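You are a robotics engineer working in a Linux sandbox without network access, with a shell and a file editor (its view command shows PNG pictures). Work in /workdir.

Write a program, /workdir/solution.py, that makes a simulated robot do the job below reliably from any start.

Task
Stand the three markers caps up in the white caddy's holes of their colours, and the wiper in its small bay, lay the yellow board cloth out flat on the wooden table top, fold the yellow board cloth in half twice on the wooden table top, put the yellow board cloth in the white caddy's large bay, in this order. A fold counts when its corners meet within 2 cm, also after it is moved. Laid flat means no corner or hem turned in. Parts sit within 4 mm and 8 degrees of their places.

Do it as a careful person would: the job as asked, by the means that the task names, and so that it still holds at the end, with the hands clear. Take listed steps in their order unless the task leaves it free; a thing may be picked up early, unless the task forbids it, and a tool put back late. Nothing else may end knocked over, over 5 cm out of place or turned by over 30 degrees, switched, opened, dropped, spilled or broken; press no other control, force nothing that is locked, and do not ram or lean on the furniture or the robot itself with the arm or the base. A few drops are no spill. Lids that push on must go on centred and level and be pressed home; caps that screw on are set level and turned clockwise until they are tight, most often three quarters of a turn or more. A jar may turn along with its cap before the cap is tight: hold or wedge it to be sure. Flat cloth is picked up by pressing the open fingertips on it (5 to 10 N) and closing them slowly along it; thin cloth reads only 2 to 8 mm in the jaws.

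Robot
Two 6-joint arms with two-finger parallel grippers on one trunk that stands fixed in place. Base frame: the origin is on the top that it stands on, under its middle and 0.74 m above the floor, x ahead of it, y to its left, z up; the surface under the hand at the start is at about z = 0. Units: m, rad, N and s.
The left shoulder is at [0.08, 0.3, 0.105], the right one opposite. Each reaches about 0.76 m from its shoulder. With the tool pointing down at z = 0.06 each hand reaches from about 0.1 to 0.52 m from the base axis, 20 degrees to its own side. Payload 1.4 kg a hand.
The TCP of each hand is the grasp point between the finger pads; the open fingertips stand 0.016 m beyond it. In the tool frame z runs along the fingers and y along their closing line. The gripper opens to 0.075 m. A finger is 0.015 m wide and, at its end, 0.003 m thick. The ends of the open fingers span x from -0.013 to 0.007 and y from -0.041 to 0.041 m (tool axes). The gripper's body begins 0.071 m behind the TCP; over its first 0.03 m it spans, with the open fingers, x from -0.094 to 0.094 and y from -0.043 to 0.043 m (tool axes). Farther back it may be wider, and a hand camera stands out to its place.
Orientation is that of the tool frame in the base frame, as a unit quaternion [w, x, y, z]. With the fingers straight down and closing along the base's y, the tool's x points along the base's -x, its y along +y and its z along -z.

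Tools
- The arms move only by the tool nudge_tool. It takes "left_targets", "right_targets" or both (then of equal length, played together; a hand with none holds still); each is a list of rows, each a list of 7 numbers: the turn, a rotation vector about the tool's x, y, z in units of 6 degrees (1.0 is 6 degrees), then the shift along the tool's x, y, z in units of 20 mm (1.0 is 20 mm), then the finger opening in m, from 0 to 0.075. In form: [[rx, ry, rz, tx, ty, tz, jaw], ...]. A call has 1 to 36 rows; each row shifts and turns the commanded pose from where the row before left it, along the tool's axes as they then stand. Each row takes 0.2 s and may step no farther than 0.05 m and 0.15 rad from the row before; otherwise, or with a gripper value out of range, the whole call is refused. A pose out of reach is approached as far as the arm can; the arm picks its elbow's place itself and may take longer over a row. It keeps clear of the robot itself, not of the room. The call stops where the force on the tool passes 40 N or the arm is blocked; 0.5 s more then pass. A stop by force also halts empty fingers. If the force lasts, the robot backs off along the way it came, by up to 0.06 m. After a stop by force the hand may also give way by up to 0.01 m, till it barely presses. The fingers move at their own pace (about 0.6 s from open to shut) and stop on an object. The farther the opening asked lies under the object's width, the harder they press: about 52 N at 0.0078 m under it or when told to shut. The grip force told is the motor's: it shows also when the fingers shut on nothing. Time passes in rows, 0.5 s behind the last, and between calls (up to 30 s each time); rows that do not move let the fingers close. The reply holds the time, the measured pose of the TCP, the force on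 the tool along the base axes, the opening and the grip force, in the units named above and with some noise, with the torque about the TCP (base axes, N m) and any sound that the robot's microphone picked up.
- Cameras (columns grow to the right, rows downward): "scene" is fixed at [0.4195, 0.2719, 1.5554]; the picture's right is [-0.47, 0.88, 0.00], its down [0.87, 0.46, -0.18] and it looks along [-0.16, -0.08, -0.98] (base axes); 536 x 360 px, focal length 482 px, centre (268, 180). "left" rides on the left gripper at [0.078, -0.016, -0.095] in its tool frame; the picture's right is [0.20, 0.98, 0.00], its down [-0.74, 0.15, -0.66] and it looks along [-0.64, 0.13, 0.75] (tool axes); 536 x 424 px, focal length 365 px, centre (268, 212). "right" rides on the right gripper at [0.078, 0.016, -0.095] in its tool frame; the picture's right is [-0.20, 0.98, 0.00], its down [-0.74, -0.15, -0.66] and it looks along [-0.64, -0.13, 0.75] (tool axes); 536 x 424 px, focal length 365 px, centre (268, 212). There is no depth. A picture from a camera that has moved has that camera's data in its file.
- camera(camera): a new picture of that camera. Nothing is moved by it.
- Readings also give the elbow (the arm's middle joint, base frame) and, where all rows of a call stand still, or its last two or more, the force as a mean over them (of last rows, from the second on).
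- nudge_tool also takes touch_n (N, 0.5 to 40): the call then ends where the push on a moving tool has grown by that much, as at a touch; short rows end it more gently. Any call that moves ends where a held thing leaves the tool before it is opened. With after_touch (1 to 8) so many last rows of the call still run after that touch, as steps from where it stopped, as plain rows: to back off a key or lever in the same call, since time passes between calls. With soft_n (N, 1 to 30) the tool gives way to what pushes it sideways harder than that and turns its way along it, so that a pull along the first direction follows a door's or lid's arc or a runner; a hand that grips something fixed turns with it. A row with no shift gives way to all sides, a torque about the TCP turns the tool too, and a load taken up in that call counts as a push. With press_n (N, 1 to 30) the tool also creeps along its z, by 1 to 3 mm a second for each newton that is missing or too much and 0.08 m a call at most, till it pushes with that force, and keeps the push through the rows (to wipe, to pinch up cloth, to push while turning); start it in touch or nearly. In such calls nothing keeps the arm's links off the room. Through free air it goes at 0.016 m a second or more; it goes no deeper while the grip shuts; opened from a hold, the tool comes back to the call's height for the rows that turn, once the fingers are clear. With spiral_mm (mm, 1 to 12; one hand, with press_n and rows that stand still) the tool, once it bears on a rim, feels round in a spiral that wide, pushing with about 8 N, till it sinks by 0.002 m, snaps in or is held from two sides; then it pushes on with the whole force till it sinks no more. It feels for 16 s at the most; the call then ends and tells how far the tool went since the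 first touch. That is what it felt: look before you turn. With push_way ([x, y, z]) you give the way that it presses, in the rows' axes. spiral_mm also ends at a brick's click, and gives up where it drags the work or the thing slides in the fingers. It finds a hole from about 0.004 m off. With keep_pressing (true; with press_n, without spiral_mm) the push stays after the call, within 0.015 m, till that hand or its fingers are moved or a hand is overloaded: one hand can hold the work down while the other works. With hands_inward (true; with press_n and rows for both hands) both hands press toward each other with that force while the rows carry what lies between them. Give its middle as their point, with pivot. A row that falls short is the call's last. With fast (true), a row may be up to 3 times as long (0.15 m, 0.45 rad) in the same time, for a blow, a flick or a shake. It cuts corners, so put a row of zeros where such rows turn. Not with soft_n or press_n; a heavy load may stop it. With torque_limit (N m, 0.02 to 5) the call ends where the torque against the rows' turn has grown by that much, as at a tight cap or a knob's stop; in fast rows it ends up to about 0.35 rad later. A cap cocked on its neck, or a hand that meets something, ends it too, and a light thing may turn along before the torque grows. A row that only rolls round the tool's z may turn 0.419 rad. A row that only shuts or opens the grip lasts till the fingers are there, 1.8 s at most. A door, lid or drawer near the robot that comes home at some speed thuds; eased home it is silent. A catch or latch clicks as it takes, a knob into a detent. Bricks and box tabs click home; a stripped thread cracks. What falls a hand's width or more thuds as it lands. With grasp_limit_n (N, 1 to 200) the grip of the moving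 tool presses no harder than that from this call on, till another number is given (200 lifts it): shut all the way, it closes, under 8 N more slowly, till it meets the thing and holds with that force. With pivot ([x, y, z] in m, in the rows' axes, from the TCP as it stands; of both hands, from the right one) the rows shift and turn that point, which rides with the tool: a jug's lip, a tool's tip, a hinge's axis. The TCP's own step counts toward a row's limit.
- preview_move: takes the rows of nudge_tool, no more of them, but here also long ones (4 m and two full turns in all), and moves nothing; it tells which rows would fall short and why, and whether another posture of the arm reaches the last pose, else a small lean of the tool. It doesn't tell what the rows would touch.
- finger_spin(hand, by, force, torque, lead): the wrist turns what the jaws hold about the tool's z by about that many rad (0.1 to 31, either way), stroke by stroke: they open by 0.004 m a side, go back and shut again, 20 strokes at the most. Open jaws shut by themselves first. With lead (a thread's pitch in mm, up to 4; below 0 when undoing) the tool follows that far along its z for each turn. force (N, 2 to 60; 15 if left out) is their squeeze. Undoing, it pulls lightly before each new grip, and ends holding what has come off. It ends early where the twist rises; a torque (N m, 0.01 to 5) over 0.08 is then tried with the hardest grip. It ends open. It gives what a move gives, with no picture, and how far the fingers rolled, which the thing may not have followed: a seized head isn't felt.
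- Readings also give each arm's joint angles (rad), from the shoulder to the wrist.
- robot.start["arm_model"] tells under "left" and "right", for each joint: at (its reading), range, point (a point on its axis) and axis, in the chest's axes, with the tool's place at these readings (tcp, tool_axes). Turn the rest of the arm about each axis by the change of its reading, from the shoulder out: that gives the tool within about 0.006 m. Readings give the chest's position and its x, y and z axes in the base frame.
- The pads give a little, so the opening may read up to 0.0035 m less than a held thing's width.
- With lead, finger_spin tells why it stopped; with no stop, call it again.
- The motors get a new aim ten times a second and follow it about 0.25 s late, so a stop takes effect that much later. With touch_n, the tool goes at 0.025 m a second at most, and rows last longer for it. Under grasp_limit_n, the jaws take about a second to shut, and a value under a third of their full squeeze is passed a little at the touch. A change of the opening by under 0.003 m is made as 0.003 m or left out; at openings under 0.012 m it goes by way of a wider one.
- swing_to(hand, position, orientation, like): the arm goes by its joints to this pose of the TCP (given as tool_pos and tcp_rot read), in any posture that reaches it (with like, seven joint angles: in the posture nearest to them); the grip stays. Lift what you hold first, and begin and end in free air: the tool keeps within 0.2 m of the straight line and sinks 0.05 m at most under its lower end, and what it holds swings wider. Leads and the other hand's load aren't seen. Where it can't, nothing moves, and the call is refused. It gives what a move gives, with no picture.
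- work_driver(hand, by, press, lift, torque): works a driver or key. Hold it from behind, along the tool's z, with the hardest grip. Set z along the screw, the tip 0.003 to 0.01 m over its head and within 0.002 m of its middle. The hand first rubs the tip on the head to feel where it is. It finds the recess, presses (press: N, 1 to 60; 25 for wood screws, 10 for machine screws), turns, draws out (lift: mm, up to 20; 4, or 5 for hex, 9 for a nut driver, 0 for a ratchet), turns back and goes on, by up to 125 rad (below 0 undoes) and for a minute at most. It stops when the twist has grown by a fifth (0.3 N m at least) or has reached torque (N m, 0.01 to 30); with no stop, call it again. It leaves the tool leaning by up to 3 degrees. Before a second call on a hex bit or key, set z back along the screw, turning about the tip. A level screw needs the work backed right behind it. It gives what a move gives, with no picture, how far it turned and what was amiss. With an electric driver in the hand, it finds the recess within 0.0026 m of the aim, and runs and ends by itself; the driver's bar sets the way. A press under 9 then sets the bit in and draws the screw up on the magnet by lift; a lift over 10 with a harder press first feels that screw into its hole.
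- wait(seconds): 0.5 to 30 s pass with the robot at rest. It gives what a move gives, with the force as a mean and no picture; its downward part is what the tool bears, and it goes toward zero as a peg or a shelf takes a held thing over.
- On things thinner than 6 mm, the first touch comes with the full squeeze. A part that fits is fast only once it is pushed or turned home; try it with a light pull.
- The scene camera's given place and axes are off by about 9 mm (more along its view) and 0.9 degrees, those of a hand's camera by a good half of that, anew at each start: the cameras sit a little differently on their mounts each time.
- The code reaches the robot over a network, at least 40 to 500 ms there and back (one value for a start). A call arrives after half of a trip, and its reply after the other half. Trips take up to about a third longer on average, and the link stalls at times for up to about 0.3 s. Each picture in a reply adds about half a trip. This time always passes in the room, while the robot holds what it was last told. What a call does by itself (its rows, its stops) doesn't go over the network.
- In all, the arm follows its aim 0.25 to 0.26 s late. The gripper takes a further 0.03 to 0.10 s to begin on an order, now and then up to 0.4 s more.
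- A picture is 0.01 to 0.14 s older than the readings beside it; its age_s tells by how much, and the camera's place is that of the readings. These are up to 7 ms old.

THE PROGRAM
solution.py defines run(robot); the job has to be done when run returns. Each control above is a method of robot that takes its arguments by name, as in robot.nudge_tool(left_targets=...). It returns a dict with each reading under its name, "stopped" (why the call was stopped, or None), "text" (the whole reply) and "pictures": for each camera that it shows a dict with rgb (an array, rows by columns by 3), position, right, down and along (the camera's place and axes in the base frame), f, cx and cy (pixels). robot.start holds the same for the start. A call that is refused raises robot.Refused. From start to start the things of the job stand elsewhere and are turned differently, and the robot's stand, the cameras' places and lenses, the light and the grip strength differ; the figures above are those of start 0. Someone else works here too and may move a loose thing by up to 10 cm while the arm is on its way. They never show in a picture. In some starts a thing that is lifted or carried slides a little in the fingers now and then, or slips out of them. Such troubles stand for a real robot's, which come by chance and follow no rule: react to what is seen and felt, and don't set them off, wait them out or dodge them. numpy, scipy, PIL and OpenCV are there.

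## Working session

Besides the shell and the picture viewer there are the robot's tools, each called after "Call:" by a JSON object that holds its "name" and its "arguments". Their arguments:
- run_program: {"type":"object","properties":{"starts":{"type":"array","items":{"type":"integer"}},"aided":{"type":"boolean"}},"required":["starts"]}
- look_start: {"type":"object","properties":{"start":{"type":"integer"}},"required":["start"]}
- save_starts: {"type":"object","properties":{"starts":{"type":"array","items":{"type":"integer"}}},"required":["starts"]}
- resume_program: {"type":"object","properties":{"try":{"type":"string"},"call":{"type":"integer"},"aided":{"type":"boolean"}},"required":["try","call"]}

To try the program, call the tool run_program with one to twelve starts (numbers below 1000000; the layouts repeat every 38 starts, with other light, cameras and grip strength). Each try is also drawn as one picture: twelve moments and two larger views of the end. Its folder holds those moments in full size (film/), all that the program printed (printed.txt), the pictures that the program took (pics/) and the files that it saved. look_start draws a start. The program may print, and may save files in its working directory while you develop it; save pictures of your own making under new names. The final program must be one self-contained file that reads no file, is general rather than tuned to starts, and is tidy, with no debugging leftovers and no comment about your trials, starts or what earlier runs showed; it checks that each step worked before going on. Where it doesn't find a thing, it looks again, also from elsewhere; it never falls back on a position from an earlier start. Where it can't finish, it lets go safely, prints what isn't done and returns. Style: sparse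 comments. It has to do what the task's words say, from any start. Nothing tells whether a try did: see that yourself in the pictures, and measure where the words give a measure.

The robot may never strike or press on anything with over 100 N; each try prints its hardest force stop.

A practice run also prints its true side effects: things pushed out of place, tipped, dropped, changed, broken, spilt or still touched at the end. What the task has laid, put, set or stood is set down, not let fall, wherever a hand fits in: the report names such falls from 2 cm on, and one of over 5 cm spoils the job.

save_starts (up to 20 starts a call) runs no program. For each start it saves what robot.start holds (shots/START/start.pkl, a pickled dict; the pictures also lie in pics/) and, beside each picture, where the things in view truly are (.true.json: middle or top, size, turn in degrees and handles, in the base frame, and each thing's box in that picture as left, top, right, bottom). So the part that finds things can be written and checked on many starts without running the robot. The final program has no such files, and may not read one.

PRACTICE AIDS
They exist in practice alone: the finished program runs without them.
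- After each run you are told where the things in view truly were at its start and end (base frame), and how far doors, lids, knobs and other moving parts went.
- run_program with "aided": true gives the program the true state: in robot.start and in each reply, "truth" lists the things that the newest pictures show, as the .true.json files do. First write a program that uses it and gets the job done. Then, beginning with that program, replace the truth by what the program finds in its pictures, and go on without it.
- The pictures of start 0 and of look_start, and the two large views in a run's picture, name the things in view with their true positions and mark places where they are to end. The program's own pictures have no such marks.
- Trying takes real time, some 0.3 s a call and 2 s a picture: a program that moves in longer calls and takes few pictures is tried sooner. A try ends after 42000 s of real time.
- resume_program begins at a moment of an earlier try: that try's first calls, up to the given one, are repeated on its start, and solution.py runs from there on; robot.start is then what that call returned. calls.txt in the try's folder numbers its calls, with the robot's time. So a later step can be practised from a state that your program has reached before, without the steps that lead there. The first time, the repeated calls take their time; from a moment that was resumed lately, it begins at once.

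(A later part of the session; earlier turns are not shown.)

```bash
cd /workdir; awk '/^== fold_once/{buf=""} {buf=buf"\n"$0} /^DONE 727/{print buf; exit}' runs/087_start136/log.txt | grep -v "^[0-9]* t\|camera\|^  sight\|^SCOOP\|fit " | cut -c1-190
```

```text
== fold_once call 619 03:30:44
  TRUTH hover [[[181, -21, 3], [477, -34, 1], [487, 256, 1], [197, 273, 9]], 0.99, 0.009]
  SIGHT l 628 tips [392, 216, 78] corner [481, 253, 0] moved [-5, 0, 0]
  TRUTH sight [[[387, -26, 84], [470, -33, 2], [483, 257, 1], [406, 216, 58]], 0.58, 0.085]
  SIGHT r 629 tips [383, 15, 81] corner [466, -34, 0] moved [-9, 0, 0]
  TRUTH sight [[[386, -26, 83], [470, -33, 2], [483, 257, 1], [406, 216, 57]], 0.58, 0.085]
  SIGHT l 631 tips [464, 210, 12] corner [490, 248, 0] moved [8, -5, 0]
  TRUTH sight [[[458, -32, 19], [471, -34, 2], [491, 248, 4], [459, 210, 1]], 0.5, 0.019]
  SIGHT r 632 tips [453, 10, 12] corner [469, -35, 0] moved [3, -1, 0]
  TRUTH sight [[[458, -32, 19], [471, -34, 2], [491, 248, 4], [459, 210, 1]], 0.5, 0.019]
  TRUTH measured [[[471, -20, 3], [475, -24, 1], [496, 267, 1], [464, 229, 2]], 0.51, 0.017]
  share 0.48
  TRUTH RESULT fold_once [[[471, -20, 3], [475, -24, 1], [496, 267, 1], [464, 229, 2]], 0.51, 0.017]
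  quad 0.48 [[351, 282], [328, -18], [472, -25], [493, 265]] [301, 144, 290, 142] dents [2, 3, 3, 3] blunts [5, 3, 1, 3] [2 1 1 2]
  CLOSEUP fold_once l 652 71 69 [493, 265, 6]
  TRUTH closeup [[[471, -20, 3], [475, -24, 1], [496, 267, 1], [464, 229, 2]], 0.51, 0.017]
  SPREAD fold_once l 652 est 3.9 true 49.7 in -140
  CLOSEUP fold_once r 654 -50 59 [472, -25, 6]
  TRUTH closeup [[[471, -20, 3], [475, -24, 1], [496, 267, 1], [464, 229, 2]], 0.51, 0.017]
  SPREAD fold_once r 654 est 9.3 true 6.0 in 131
== fold_again call 654 03:31:57
  HOW 2 corner 0.024
  SHUT fold_again 666 [425, 242, 8] w3.3
  TRUTH shut [[[471, -20, 3], [475, -24, 1], [502, 262, 2], [466, 227, 2]], 0.5, 0.019]
  SHOVEL w3.3
  PEEK fold_again shovelled [('l', 671, [421, 210, 39])]
  TRUTH shovelled [[[471, -20, 3], [475, -24, 1], [497, 234, 54], [460, 218, 23]], 0.43, 0.072]
  SIGHT l 674 tips [413, 80, 44] corner [469, -23, 0] moved [-3, 2, 0]
  TRUTH sight [[[471, -20, 3], [475, -24, 1], [493, 83, 55], [455, 79, 25]], 0.29, 0.081]
  SIGHT l 676 tips [405, 5, 16] corner [468, -34, 0] moved [-1, -11, 0]
  TRUTH sight [[[475, -25, 3], [480, -29, 1], [480, -9, 30], [449, 14, 5]], 0.26, 0.051]
  TRUTH measured [[[474, -30, 3], [478, -34, 1], [482, -25, 15], [441, -7, 10]], 0.27, 0.027]
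  share 0.25
  TRUTH RESULT fold_again [[[474, -30, 3], [478, -34, 1], [482, -25, 15], [441, -7, 10]], 0.27, 0.027]
  quad 0.25 [[317, 96], [333, -50], [480, -31], [470, 108]] [147, 148, 140, 153] dents [3, 8, 7, 4] blunts [6, 13, 4, 8] [1 1 3 0]
  CLOSEUP fold_again r 687 -50 59 [480, -31, 6]
  TRUTH closeup [[[474, -30, 3], [478, -34, 1], [482, -25, 15], [441, -7, 10]], 0.27, 0.027]
  SPREAD fold_again r 687 est 16.4 true 46.7 in 140
== flatten call 687 03:34:06
  TRUTH measured [[[474, -30, 3], [478, -34, 1], [482, -27, 6], [441, -9, 8]], 0.27, 0.027]
  share 0.25
  TRUTH RESULT flatten [[[474, -30, 3], [478, -34, 1], [482, -27, 6], [441, -9, 8]], 0.27, 0.027]
  quad 0.25 [[317, 97], [333, -48], [475, -28], [471, 109]] [145, 143, 137, 154] dents [2, 13, 5, 4] blunts [5, 15, 5, 5] [1 1 6 3]
  CLOSEUP fold_again r 699 -50 59 [475, -28, 6]
  TRUTH closeup [[[474, -30, 3], [478, -34, 1], [482, -27, 6], [441, -9, 8]], 0.27, 0.027]
  SPREAD fold_again r 699 est 12.1 true 45.2 in 139
== stow call 699 03:34:24
  HOW 4 corner 0.024
  SHUT stow 710 [395, 68, 11] w3.7
  TRUTH shut [[[473, -37, 3], [478, -41, 1], [482, -35, 6], [443, -14, 8]], 0.25, 0.028]
  SHOVEL w3.6
  PEEK stow shovelled [('l', 713, [393, 108, 39])]
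  TRUTH shovelled [[[470, 28, 3], [474, 24, 1], [479, 28, 6], [439, 51, 8]], 0.17, 0.076]
  TRUTH measured [[[424, 599, 8], [429, 598, 6], [433, 600, 14], [396, 625, 12]], 0.27, 0.03]
  share 0.27
  TRUTH RESULT stow [[[424, 599, 8], [429, 598, 6], [433, 600, 14], [396, 625, 12]], 0.27, 0.03]
  quad 0.27 [[289, 754], [282, 605], [436, 601], [444, 747]] [149, 154, 146, 155] dents [2, 5, 5, 3] blunts [1, 2, 2, 3] [0 1 1 0]
  room 4.4 2
  room 15.9 1
  CLOSEUP stow l 725 -58 58 [436, 601, 6]
  TRUTH closeup [[[424, 599, 8], [429, 598, 6], [433, 600, 14], [396, 625, 12]], 0.27, 0.03]
  SPREAD stow l 725 est 9.9 true 44.7 in 132
  CLOSEUP stow l 727 -38 60 [436, 601, 6]
  TRUTH closeup [[[424, 599, 8], [429, 598, 6], [433, 600, 14], [396, 625, 12]], 0.27, 0.03]
  SPREAD stow l 727 est 10.2 true 44.7 in 132
DONE 727 39 45
```

```bash
cd /workdir; cat dev/pics.py | head -20; python3 dev/pics.py 1.2 087_start136:652,654,699,725
```

```text
import sys; sys.path.insert(0,'dev'); from show import *
ims=[]
for a in sys.argv[2:]:
    r,ns=a.split(':'); import glob; run=sorted(glob.glob(f'runs/{r}*'))[0][5:]; Vs=load(run)
    for n in map(int,ns.split(',')): ims.append(draw(Vs[n],float(sys.argv[1])))
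tile(ims,width=1620)
```

```bash
cd /workdir && ls && wc -l dev/src/*.py && cat dev/build.sh && ls runs | tail -15
```

```text
__pycache__
dev
log.txt
pics
runs
shots
solution.py
start0
view
   232 dev/src/a_base.py
   174 dev/src/b_motion.py
   231 dev/src/c_vision.py
   233 dev/src/d_things.py
    67 dev/src/e_calibration.py
   106 dev/src/f_bench.py
   258 dev/src/g_parts.py
   137 dev/src/h_outline.py
   419 dev/src/i_hands.py
   284 dev/src/j_cloth.py
    19 dev/src/k_main.py
  2160 total
#!/bin/bash
cd /workdir
cat dev/src/*.py > dev/lib.py
if [ -n "$1" ]; then cat dev/lib.py "${@/#/dev/}" > solution.py; else cp dev/lib.py solution.py; fi
python3 -m py_compile solution.py
086_start127
086_start128
086_start129
087_start130
087_start131
087_start132
087_start133
087_start134
087_start135
087_start136
087_start137
087_start138
087_start139
087_start140
087_start141
```

```bash
cd /workdir && cat dev/src/j_cloth.py dev/src/k_main.py
```

```text
AHEAD, LEFT = heading(0), heading(np.pi / 2)
HEM_INSET, HEM_LEAN = 0.045, rad(17)
PASSES = 150


def square_at(middle, depth=CLOTH_SIDE, width=CLOTH_SIDE):
    return [middle + AHEAD * x * depth / 2 + LEFT * y * width / 2 for x, y in ((-1, 1), (-1, -1), (1, -1), (1, 1))]


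class Cloth:
    """Spreads, folds and stows the cloth."""

    def __init__(self, bench):
        self.bench, self.body, self.hands = bench, bench.body, Hands(bench)
        self.left, self.right = bench.left, bench.right
        self.spot, self.table_edge, self.looks, self.shares = None, None, [], []
        self.folds, self.is_smooth, self.smoothings, self.slides, self.setbacks = 0, False, 0, 0, 0
        self.sides = cycle(rad([0, -50, 40]))

    def find_spot(self):
        """Picks the free place, before both arms and at the table's far edge, where the cloth is to lie."""
        views = self.hands.look_at({self.left: np.array([0.42, 0.2, 0]), self.right: np.array([0.3, -0.06, 0])})
        bare, ranges = top_view(views, ["wood", "yellow"], 0.0)
        blocked = cv2.morphologyEx(np.uint8((bare < 0.5) & (ranges < 2)), cv2.MORPH_OPEN, np.ones((5, 5), np.uint8)) > 0
        beyond = np.where(blocked & (TABLE.x > 0.35), TABLE.x, 0.5).min(1)
        self.table_edge = float(np.median(beyond[np.abs(TABLE.y[:, 0] - 0.15) < 0.1]))
        x = self.table_edge - 0.017 - CLOTH_SIDE / 2
        clutter = TABLE.y[blocked & (np.abs(TABLE.x - x) < CLOTH_SIDE / 2) & (TABLE.y < 0.02)]
        self.spot = np.array([x, max(0.1, clutter.max(initial=-1) + 0.012 + CLOTH_SIDE / 2), 0])

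    def lay(self, span, turning, aside=0.0, draw=0.025):
        """Lets the cloth hang from both hands and draws it over the table's edge onto its spot; from higher up, it comes nearer."""
        hands, left, right, (x, y, _) = self.hands, self.left, self.right, self.spot + aside * LEFT
        start, line = (tips_of(left) + tips_of(right)) / 2, bearing(tips_of(left) - tips_of(right))
        yaws = {arm: yaw_of(arm) + (np.pi / 2 - line) * (arm in turning) for arm in (left, right)}
        out, near = self.table_edge + 0.055, x - CLOTH_SIDE / 2 + 0.018
        span = max(span, 0.175)
        lean = HEM_LEAN + 3.5 * max(0.205 - span, 0)

        def abreast(*middles):
            return {arm: [(middle + sign * LEFT * span / 2, yaws[arm], toward(-sign * LEFT, lean)) for middle in middles]
                    for arm, sign in ((left, 1), (right, -1))}

        halfway = heading((line + np.pi / 2) / 2) * span / 2
        lifts = {arm: [(at_height(start + sign * halfway, 0.16), yaw_of(arm), toward(-sign * unit(halfway), lean))]
                 for arm, sign in ((left, 1), (right, -1))}
        hands.carry({arm: lifts[arm] + route for arm, route in abreast((0.42, y, 0.34), (out, y, 0.34)).items()}, 0.2)
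        hands.carry(abreast((out, y, 0.17), (near + max(0.055 - draw, 0), y, draw), (near, y, 0.012)), 0.2)
        hands.let_go([left, right], 0.034, -0.008 * AHEAD)

    def hindrance(self, points):
        """How far each point is from where the left hand can easily take cloth: in reach, off the caddy's walls and the markers."""
        reach, local = np.linalg.norm(points - self.left.base, axis=1), apply(inverse(self.bench.caddy), points)[:, :2]
        room = np.maximum(BAY_HALF - np.abs(local - LARGE_BAY[:2]).max(1), (np.abs(local) - CADDY_HALF).max(1))
        flaws = [0.17 - reach, reach - 0.42, points[:, 0] - self.table_edge + 0.03, 5 * (0.045 - room)]
        flaws += [0.17 - np.linalg.norm(points[:, :2] - post[:2], axis=1) for post in self.body.posts]
        return np.maximum(flaws, 0).sum(0)

    def take_hold(self, outline, quad):
        """Takes loose cloth by its outline, on another side each time, and folded cloth by its top layer."""
        if self.folds or distance(outline.points.mean(0), self.bay()) < 0.12:
            depths = cv2.distanceTransform(outline.mask, cv2.DIST_L2, 3) * TABLE.step
            points = np.stack([TABLE.x, TABLE.y, 0 * TABLE.x], 2)[depths > 0.7 * min(depths.max(), 0.04)]
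            offsets = np.linalg.norm(points - quad.on_side(1, 0.047) - 0.03 * quad.inward[1], axis=1)
            self.hands.pluck(self.left, at_height(points[np.argmin(offsets + 2 * self.hindrance(points))], 0.008))
        else:
            points = outline.points
            best = int(np.argmax(points @ heading(next(self.sides))))
            steps = np.abs(wrap(np.arange(len(points)) - best - 40 * (outline.share > 0.45), len(points)))
            index = int(np.argmin(steps * TABLE.step + 10 * self.hindrance(points)))
            self.hands.scoop({self.left: Grasp(points[index], outline.inward(index), 0.028, tilt=rad(3.5))})

    def unfurl(self, outline, quad):
        """Hung from any point, the cloth ends in a corner; hung from both of them, in a corner next to that one."""
        hands, left, right, (x, y, _) = self.hands, self.left, self.right, self.spot
        self.body.park(right)
        try:
            self.take_hold(outline, quad)
        finally:
            self.folds, self.shares = 0, []
        top = self.spot + [0.025, 0, 0.6]
        hands.carry({left: [(at_height(tips_of(left), 0.25), yaw_of(left), UPRIGHT), (top, bearing(top - left.base), UPRIGHT)]}, 0.22)
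        hands.catch(right, tips_of(left))
        reach, out = heading(rad(80)) * min(distance(tips_of(left), tips_of(right)) - 0.03, 0.3) / 2, self.table_edge + 0.07
        for middles in ([(x + 0.1, y + 0.07, 0.34), (out, y + 0.06, 0.32)], [(out, y + 0.06, 0.16), (x - 0.11, y + 0.08, 0.03)]):
            hands.carry({left: [(middle + reach, 0.0, UPRIGHT) for middle in middles],
                         right: [(middle - reach, rad(80), toward(heading(1.2), rad(25))) for middle in middles]}, 0.2)
        hands.let_go([left])
        third = hands.find_tip(left, np.cross(unit(reach), UP), np.array([x + 0.08, y + 0.04, 0]))
        hem = max(third.edges, key=lambda edge: edge @ (tips_of(right) - third.tip))
        hands.scoop({left: Grasp(third.tip + 0.04 * hem, unit(third.inward - hem * (third.inward @ hem)))})
        self.lay(min(distance(tips_of(left), tips_of(right)) + 0.01, CLOTH_SIDE - 0.07), [left], 0.015, 0.09)

    def hem_grasps(self, quad, side):
        """Both hands on the near or the far hem, away from its corners so that these stay flat."""
        return {arm: Grasp(quad.on_side(side, sign * HEM_INSET), quad.inward[side], yaw=bearing(sign * quad.along[side]), lean=HEM_LEAN)
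                for arm, sign in ((self.left, 1 - side), (self.right, side - 1))}

    def spread(self, outline, quad):
        """Lays the cloth anew from its better hem or, if it is bunched or that doesn't help, from scratch."""
        flaws = {side: abs(quad.lengths[side] - CLOTH_SIDE) + quad.dents[side] + 0.01 * (side == 0) for side in (0, 2)}
        sides = [side for side in sorted(flaws, key=flaws.get) if flaws[side] < 0.08
                 and all(0.168 < grasp.point[0] < self.table_edge - 0.012 for grasp in self.hem_grasps(quad, side).values())]
        needed, self.is_smooth = min(self.shares[-1] + 0.03, 0.9) if self.shares else 0.52, False
        if sides and not self.folds and quad.share > needed and self.setbacks < 3 and len(self.shares) < 6:
            side = sides[self.setbacks % len(sides)]
            self.hands.scoop(self.hem_grasps(quad, side))
            span = max(distance(tips_of(self.left), tips_of(self.right)), min(quad.lengths[side], CLOTH_SIDE) - 2 * HEM_INSET)
            self.lay(span, [self.left, self.right])
            self.shares.append(quad.share)
        else:
            self.unfurl(outline, quad)

    def stretch(self, corners, way, z, pulls=None):
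        """Pats down the corners of a hem, pulls it along if asked, and strokes it out to them. Each arm has a corner and the way out to it."""
        self.hands.pat({arm: (corner - 0.011 * (out + way), unit(out + way)) for arm, (corner, out) in corners.items()}, z)
        self.hands.touch({arm: (corner - 0.06 * out - 0.014 * way, way) for arm, (corner, out) in corners.items()}, z)
        self.hands.stroke({arm: [pulls[arm] if pulls else STILL, 0.058 * out] for arm, (_, out) in corners.items()})

    def smooth(self, quad):
        """Pulls the open cloth square onto its spot and smooths its near hem."""
        grasps, skew = self.hem_grasps(quad, 0), bearing(quad.inward[0] - quad.inward[2])
        self.is_smooth, self.smoothings = True, self.smoothings + 1
        self.left.jaw = self.right.jaw = 0.004
        self.body.travel({arm: first_in_reach(arm, grasp.poses(arm), 0.04) @ BACKED for arm, grasp in grasps.items()})
        points = np.array([grasp.point for grasp in grasps.values()])
        pulls = self.spot + (points - quad.corners.mean(0)) @ rot(skew * UP) - points
        pulls[:, 0] = np.maximum(pulls[:, 0] - max(pulls[:, 0].max(), 0), np.minimum(0.178 - points[:, 0], 0))
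        pulls[:, 1] = np.clip(pulls[:, 1].mean(), -0.015, 0.015)
        self.stretch({self.left: (quad.corners[0], -quad.along[0]), self.right: (quad.corners[1], quad.along[0])},
                     -quad.inward[0], 0.002, dict(zip(grasps, pulls)))

    def fold_over(self, quad, side, grasps, z, peak, overhang):
        """Lays this side on the opposite one. The hem comes to lie beyond the fingertips, which stop short by that.
        Returns the way that it went and, for each arm, the corner and the way out to it."""
        hands, way, along = self.hands, unit(quad.inward[side] - quad.inward[side - 2]), -quad.along[side - 2]
        insets = {arm: (grasp.point - quad.corners[side + (arm is self.right)]) @ quad.along[side] for arm, grasp in grasps.items()}
        outs = {arm: -along * np.sign(inset) for arm, inset in insets.items()}
        corners = {arm: quad.corners[side - 1 - (arm is self.right)] for arm in grasps}
        yaws = {arm: yaw_of(arm) for arm in grasps}

        def swing(*places):
            ends = {arm: corners[arm] + along * insets[arm] - way * overhang[0] - outs[arm] * overhang[1] for arm in grasps}
            hands.carry({arm: [(grasp.point + (ends[arm] - grasp.point) * share + min(height, peak) * UP, yaws[arm], toward(-outs[arm], grasp.lean))
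                               for share, height in places] for arm, grasp in grasps.items()}, 0.13)

        swing((0.26, 0.072), (0.5, 0.1), (0.72, 0.078))
        for places in ([(0.95, 0.033), (1.0, 0.011)], [(1.0, 0.011)]):
            corners = {arm: hands.sight(arm, corners[arm], way, outs[arm], z) for arm in grasps}
            swing(*places)
        hands.let_go(list(grasps), aside=0.012 * way)
        return {arm: (corners[arm], outs[arm]) for arm in grasps}, way

    def fold_once(self, quad):
        """Lays the near half on the far half. A missed grasp rucks the hem, which then has to be smoothed anew."""
        grasps, self.is_smooth = self.hem_grasps(quad, 0), False
        self.hands.scoop(grasps, tries=1)
        corners, way = self.fold_over(quad, 0, grasps, 0.002, 0.08, (0.015, 0))
        self.folds, self.smoothings, self.looks = 1, 0, list(quad.corners[2:] - 0.08 * AHEAD)
        self.stretch(corners, way, 0.004)

    def fold_again(self, strip):
        """Lays the left half on the right half."""
        self.hands.pin(self.right, strip.corners.mean(0) - 0.01 * LEFT)
        grasp = self.hands.shovel(self.left, strip, 2, 0.065, 0.03, self.right)
        self.body.park(self.right)
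        self.fold_over(strip, 3, {self.left: grasp}, 0.004, 0.045, (grasp.depth - 0.005, 0.003))
        self.folds, self.slides, self.is_smooth, self.looks = 2, 0, False, [strip.corners[2] - 0.07 * AHEAD + 0.04 * LEFT]

    def flatten(self, packet):
        """Pats down the open corner of the folded cloth."""
        self.is_smooth, self.looks, self.left.jaw = True, [packet.corners[2] - 0.07 * AHEAD + 0.04 * LEFT], 0.004
        self.body.park(self.right)
        self.body.travel({self.left: self.left.within_reach(pointing(packet.corners.mean(0) + 0.07 * UP, 0.0))})
        self.hands.pat({self.left: (packet.corners[2] + 0.011 * (packet.inward[1] + packet.inward[2]), -unit(packet.inward[1] + packet.inward[2]))}, 0.008)

    def stow(self, packet):
        """Draws the folded cloth by its spine over the rim and into the bay."""
        hands, arm = self.hands, self.left
        self.body.park(self.right)
        self.bench.caddy_in(self.bench.look_over(arm, apply(self.bench.caddy, LARGE_BAY), back=0.13))
        bay, across = self.bay() - 0.011 * AHEAD, self.bench.caddy[:3, 1]
        hands.shovel(arm, packet, 4, packet.lengths[3] / 2, -0.04)
        way = across * np.sign(across[1])
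        yaw = yaw_of(arm) + wrap(bearing(way) - bearing(-packet.inward[3]))
        hands.carry({arm: [(bay + way * s + z * UP, yaw, UPRIGHT) for s, z in ((-0.25, 0.04), (-0.13, 0.06), (-0.03, 0.06))]})
        hands.carry({arm: [(bay + way * s + z * UP, yaw, UPRIGHT) for s, z in ((0.016, 0.04), (0.034, 0.018))]}, 0.08)
        hands.let_go([arm], 0.03)
        self.looks = [bay]

    def slide(self, middle):
        """Draws the folded cloth to the middle of the bay under one fingertip, which shifts no layer."""
        arm, step = self.left, self.bay() + 0.007 * (LEFT - AHEAD) - middle
        self.slides, self.looks, arm.jaw = self.slides + 1, [self.bay()], 0.004
        self.body.travel({arm: arm.within_reach(pointing(middle + 0.075 * UP, bearing(middle - arm.base)), margin=0.1)})
        self.hands.touch({arm: (middle, STILL)}, 0.012)
        self.hands.stroke({arm: [step + 0.006 * unit(step)]})

    def bay(self):
        return at_height(apply(self.bench.caddy, LARGE_BAY), 0)

    def room_in_bay(self, points):
        return BAY_HALF - np.abs(apply(inverse(self.bench.caddy), points) - LARGE_BAY)[..., :2].max()

    def corners_meet(self, arm, quad, corner, limit, turns=(0,)):
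        """Whether close looks, from these sides, show the layers' corners within the limit of each other."""
        point, inward = at_height(quad.corners[corner], 0.006), unit(quad.inward[corner] + quad.inward[corner - 1])
        return all(corner_spread(self.hands.peer(arm, point, rot(rad(turn) * UP) @ inward), point, inward, 0.0035 * self.folds) < limit
                   for turn in turns)

    def set_down(self):
        """Draws whatever is still held onto the table, by one hand, and takes the hands off it."""
        other, arm = sorted((self.right, self.left), key=lambda arm: (holds_cloth(arm), arm.jaw == 0))
        if arm.jaw == 0 and tips_of(arm)[2] > 0.07:
            end = self.spot + [-0.11, 0, 0.04]
            with suppress(Setback):
                self.body.grip({other: 0.03})
                self.body.park(other)
            try:
                self.hands.carry({arm: [(point, yaw_of(arm), UPRIGHT) for point in (at_height(self.spot, tips_of(arm)[2]), end)]})
            except Setback:
                with suppress(Setback):
                    self.body.travel({arm: arm.within_reach(pointing(end + TIP * UP, bearing(end - arm.base)))}, 0.15)
        with suppress(Setback):
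            self.hands.let_go([arm, other])

    def put_away(self):
        self.find_spot()
        for _ in range(PASSES):
            try:
                if self.advance():
                    return
                self.setbacks = 0
            except Setback:
                self.setbacks += 1
                self.set_down()
        raise Failed("the cloth could not be folded and put away")

    def advance(self):
        """Measures the cloth and takes the step that its shape calls for. A bad fold is undone. True once the job is done."""
        looks, self.looks = self.looks, square_at(self.spot - 0.03 * AHEAD, 0.23, 0.26)
        outline = self.hands.measure(looks, (0.002, 0.004, 0.008)[self.folds], -0.1 if self.folds else 0.08)
        quad, middle, folds = outline.quad(AHEAD), outline.points.mean(0), self.folds * (self.setbacks < 3)
        is_stowed = folds == 2 and outline.share > 0.18 and self.room_in_bay(outline.points) > -0.008
        is_in_sight = is_stowed and (self.room_in_bay(quad.corners[2]) > 0.012 or self.slides >= 2)
        if is_in_sight and self.corners_meet(self.left, quad, 2, 0.018, (-12, 12)):
            return True
        if folds == 2 and not is_in_sight and self.room_in_bay(middle) > 0.045 and self.slides < 3:
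            self.slide(middle)
        elif folds == 2 and middle[1] < 0.23 and self.is_packet(quad):
            self.stow(quad)
        elif folds == 2 and middle[1] < 0.23 and not self.is_smooth and quad.measures(CLOTH_SIDE / 2, CLOTH_SIDE / 2, 0.03, 0.03):
            self.flatten(quad)
        elif folds and self.is_strip(quad):
            self.fold_again(quad)
        elif self.is_smooth and self.is_flat(quad) and self.is_handy(quad):
            self.fold_once(quad)
        elif not self.is_smooth and self.is_open(quad) and self.is_handy(quad):
            self.smooth(quad)
        else:
            self.spread(outline, quad)
        return False

    def is_packet(self, quad):
        return quad.measures(CLOTH_SIDE / 2, CLOTH_SIDE / 2, 0.025, 0.022) and self.corners_meet(self.right, quad, 2, 0.016)

    def is_strip(self, quad):
        return (quad.measures(CLOTH_SIDE / 2, CLOTH_SIDE, 0.018, 0.022)
                and self.corners_meet(self.left, quad, 3, 0.015) and self.corners_meet(self.right, quad, 2, 0.015))

    def is_open(self, quad):
        return quad.measures(CLOTH_SIDE, CLOTH_SIDE, 0.045, 0.03) and quad.share > 0.92

    def is_flat(self, quad):
        """The demands ease a little once the cloth has been smoothed several times in vain."""
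        ease = min(1 + 0.08 * max(self.smoothings - 3, 0), 1.5)
        return (quad.measures(CLOTH_SIDE - 0.003, CLOTH_SIDE - 0.003, 0.012 * ease, 0.011 * ease) and quad.share > 0.92
                and quad.blunts.max() < 0.0105 * ease and quad.skews.max() < rad(3.5) * ease)

    def is_handy(self, quad):
        xs = quad.corners[:, 0]
        return np.abs(quad.corners - square_at(self.spot)).max() < 0.065 and xs.min() > 0.166 and xs.max() < self.table_edge + 0.012


def run(robot):
    bench = Bench(robot)
    parts, cloth = Parts(bench), Cloth(bench)
    steps = {"standing the markers in their holes": lambda: [parts.stand_marker(colour) for colour in bench.hole_colours[::-1]],
             "putting the wiper in its bay": parts.stow_wiper,
             "spreading, folding and stowing the cloth": cloth.put_away}
    try:
        bench.survey()
        for name in list(steps):
            steps[name]()
            del steps[name]
    except (Failed, robot.Refused) as error:
        print(f"Stopped: {error}. Not done: {'; '.join(steps)}.")
        with suppress(Failed, robot.Refused):
            (parts.put_back if len(steps) > 1 else cloth.set_down)()
    with suppress(Failed, robot.Refused):
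        bench.body.park(bench.left, bench.right)
```

```bash
cd /workdir && cat dev/src/h_outline.py
```

```text
CLOTH_SIDE = 0.295
TABLE = Plan((-0.05, 0.65), (-0.3, 0.9), 0.002)


def top_view(views, colours, z):
    """How like the colours each cell of the table is, and how far off the nearest camera that saw it was."""
    total, weights = 0, 1e-9
    for view in views:
        eye = view.camera.position
        weight = (TABLE.draw(view, view.clear, z) > 0.99) / ((TABLE.x - eye[0]) ** 2 + (TABLE.y - eye[1]) ** 2 + eye[2] ** 2) ** 4
        total = total + weight * TABLE.draw(view, np.max([view.likeness(colour) for colour in colours], 0), z)
        weights = weights + weight
    return total / weights, np.float32(weights ** -0.125)


def line_strength(image):
    fine = image - cv2.GaussianBlur(image, (0, 0), 2.5)
    return np.max([np.hypot(*(cv2.filter2D(fine, -1, cv2.getGaborKernel((25, 25), 1.3, angle, 6, 0.3, phase)) for phase in (0, np.pi / 2)))
                   for angle in rad(np.arange(0, 180, 15))], 0)


def corner_spread(view, corner, inward, thickness):
    """How far apart the corners of a stack of cloth are. Hems show as fine lines, which fence off the top layer."""
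    steps = np.arange(-0.03, 0.062, 0.0005)
    cells = corner + steps[:, None, None] * (rot(rad(45) * UP) @ inward) + steps[:, None] * (rot(rad(-45) * UP) @ inward)
    pixels = view.camera.project(cells)
    clear = sample(view.clear, pixels) > 0.99
    cloth = ndimage.binary_opening(clear & (sample(view.likeness("yellow"), pixels) > 0.5))
    if cloth.mean() < 0.15:
        return np.inf
    strength = line_strength(sample(view.log[..., :2].mean(2), pixels))
    patches = ndimage.label(ndimage.binary_opening(clear & (strength < 2.6 * np.percentile(strength[cloth], 25)), iterations=3))[0]
    top = patches == np.bincount(patches[-45:, -45:].ravel(), minlength=2)[1:].argmax() + 1
    if np.sum(top & cloth) < 2000:
        return np.inf
    for _ in range(4):
        level = ndimage.maximum_filter(np.where(top, strength, 0), 3)
        top |= (level > 0) & (strength > level)
    patches = ndimage.label(cloth | top)[0]
    outer, upper = ([cells[mask][np.argmin(cells[mask] @ rot(turn * UP) @ inward)] for turn in rad([-fan, 0, fan])]
                    for mask, fan in ((patches == patches[top][0], 28), (top, 20)))
    ray = corner - view.camera.position
    return max(distance(outer[0], outer[2]), *(distance(a + ray * thickness / ray[2], b) for a, b in product(upper, outer)))


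class Corner:
    """A corner of the cloth's outline: its tip, the ways along its edges and into it, and where these edges would meet."""

    def __init__(self, tip, lines):
        self.tip, self.edges, self.apex = tip, [way for _, way in lines], crossing(lines)[0]
        self.inward = unit(sum(self.edges))
        self.is_square = abs(self.edges[0] @ self.edges[1]) < 0.35


class Outline:
    """The cloth's outline on the table, pieced together from views."""

    def __init__(self, views, z=0.002):
        yellow, ranges = top_view(views, ["yellow"], z)
        self.mask = cv2.morphologyEx(np.uint8(yellow > 0.5), cv2.MORPH_OPEN, np.ones((3, 3), np.uint8))
        contours = cv2.findContours(cv2.morphologyEx(self.mask, cv2.MORPH_CLOSE, np.ones((7, 7), np.uint8)),
                                    cv2.RETR_EXTERNAL, cv2.CHAIN_APPROX_NONE)[0]
        cells = max(contours, key=cv2.contourArea)[:, 0] if contours else np.zeros((1, 2), np.int32)
        self.share = cv2.contourArea(cells) * (TABLE.step / CLOTH_SIDE) ** 2
        self.found = self.share > 0.015
        cells = ndimage.gaussian_filter1d(cells.astype(float), 1.0, axis=0, mode="wrap")
        closed = np.r_[cells, cells[:1]]
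        lengths = np.r_[0, np.cumsum(np.linalg.norm(np.diff(closed, axis=0), axis=1))]
        cells = np.stack([np.interp(np.arange(0, lengths[-1] + 1e-6, 1.0), lengths, column) for column in closed.T], 1)
        self.points = np.c_[TABLE.to_table(cells), np.zeros(len(cells))]
        self.ranges = sample(cv2.dilate(ranges, np.ones((5, 5), np.uint8)), cells, 10.0)
        self.seen = self.ranges < 2

    def stretch(self, index, steps):
        return (index + steps) % len(self.points)

    def inward(self, index):
        behind, ahead = self.points[self.stretch(index, np.array([-12, 12]))]
        return unit(np.cross(ahead - behind, UP))

    def corner(self, index, steps=range(3, 20)):
        lines = []
        for sign in (-1, 1):
            points = self.points[self.stretch(index, sign * np.array(steps))]
            way = np.linalg.svd(points - points.mean(0), full_matrices=False)[2][0]
            lines.append((points.mean(0), way * np.sign(way @ (points[-1] - points[0]))))
        return Corner(self.points[index], lines)

    def tip(self, way):
        """The corner that reaches farthest this way, or None if it is not in sight."""
        index = int(np.argmax(self.points @ way))
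        return self.corner(index) if self.found and self.seen[self.stretch(index, np.arange(-4, 5))].all() else None

    def edge(self, near, inward, radius=0.03):
        """Where the outline crosses the line that runs inward through this point, or None."""
        offsets = self.points[self.seen] - at_height(near, 0)
        along = offsets[(np.abs(offsets @ np.cross(UP, inward)) < 0.012) & (np.abs(offsets @ inward) < radius)] @ inward
        return at_height(near, 0) + inward * np.median(along) if self.found and len(along) > 2 else None

    def quad(self, ahead):
        """The four outermost corners, for sides that run about along and across this way."""
        angle = rad(cv2.minAreaRect(np.float32(self.points[:, :2] * 1000))[2])
        ahead = heading(bearing(ahead) + wrap(angle - bearing(ahead), np.pi / 2))
        return Quad(self, [int(np.argmax(self.points @ (x * ahead + y * np.cross(UP, ahead))))
                           for x, y in ((-1, 1), (-1, -1), (1, -1), (1, 1))])


def cloth_middle(view):
    outline = Outline([view])
    return outline.points.mean(0) if outline.share > 0.06 else None


class Quad:
    """Corners: near left, near right, far right, far left. Side k runs from corner k to the next one."""

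    def __init__(self, outline, indices):
        ends, self.share = [outline.corner(index, range(4, 25)) for index in indices], outline.share
        self.corners = np.array([end.apex if end.is_square and distance(end.apex, end.tip) < 0.015 else end.tip for end in ends])
        self.blunts = np.array([distance(outline.corner(index, range(12, 36)).apex, outline.points[index]) for index in indices])
        sides = np.roll(self.corners, -1, 0) - self.corners
        self.lengths = np.linalg.norm(sides, axis=1)
        self.along = sides / (self.lengths[:, None] + 1e-9)
        self.inward = np.cross(UP, self.along)
        self.skews = np.abs(np.arcsin((self.along * np.roll(self.along, 1, 0)).sum(1).clip(-1, 1)))
        depths = np.abs(((outline.points[:, None] - self.corners) * self.inward).sum(2))
        self.dents = np.array([depths[depths.argmin(1) == k, k].max(initial=0) for k in range(4)])

    def on_side(self, k, inset):
        """The point of side k that is this far from its first corner or, below zero, from its second one."""
        return self.corners[(k + (inset < 0)) % 4] + self.along[k] * inset

    def measures(self, depth, width, slack, dent):
        """Whether it is a rectangle of this size."""
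        return (np.abs(self.lengths - [width, depth, width, depth]).max() < slack and self.dents.max() < dent
                and self.skews.max() < rad(10))
```

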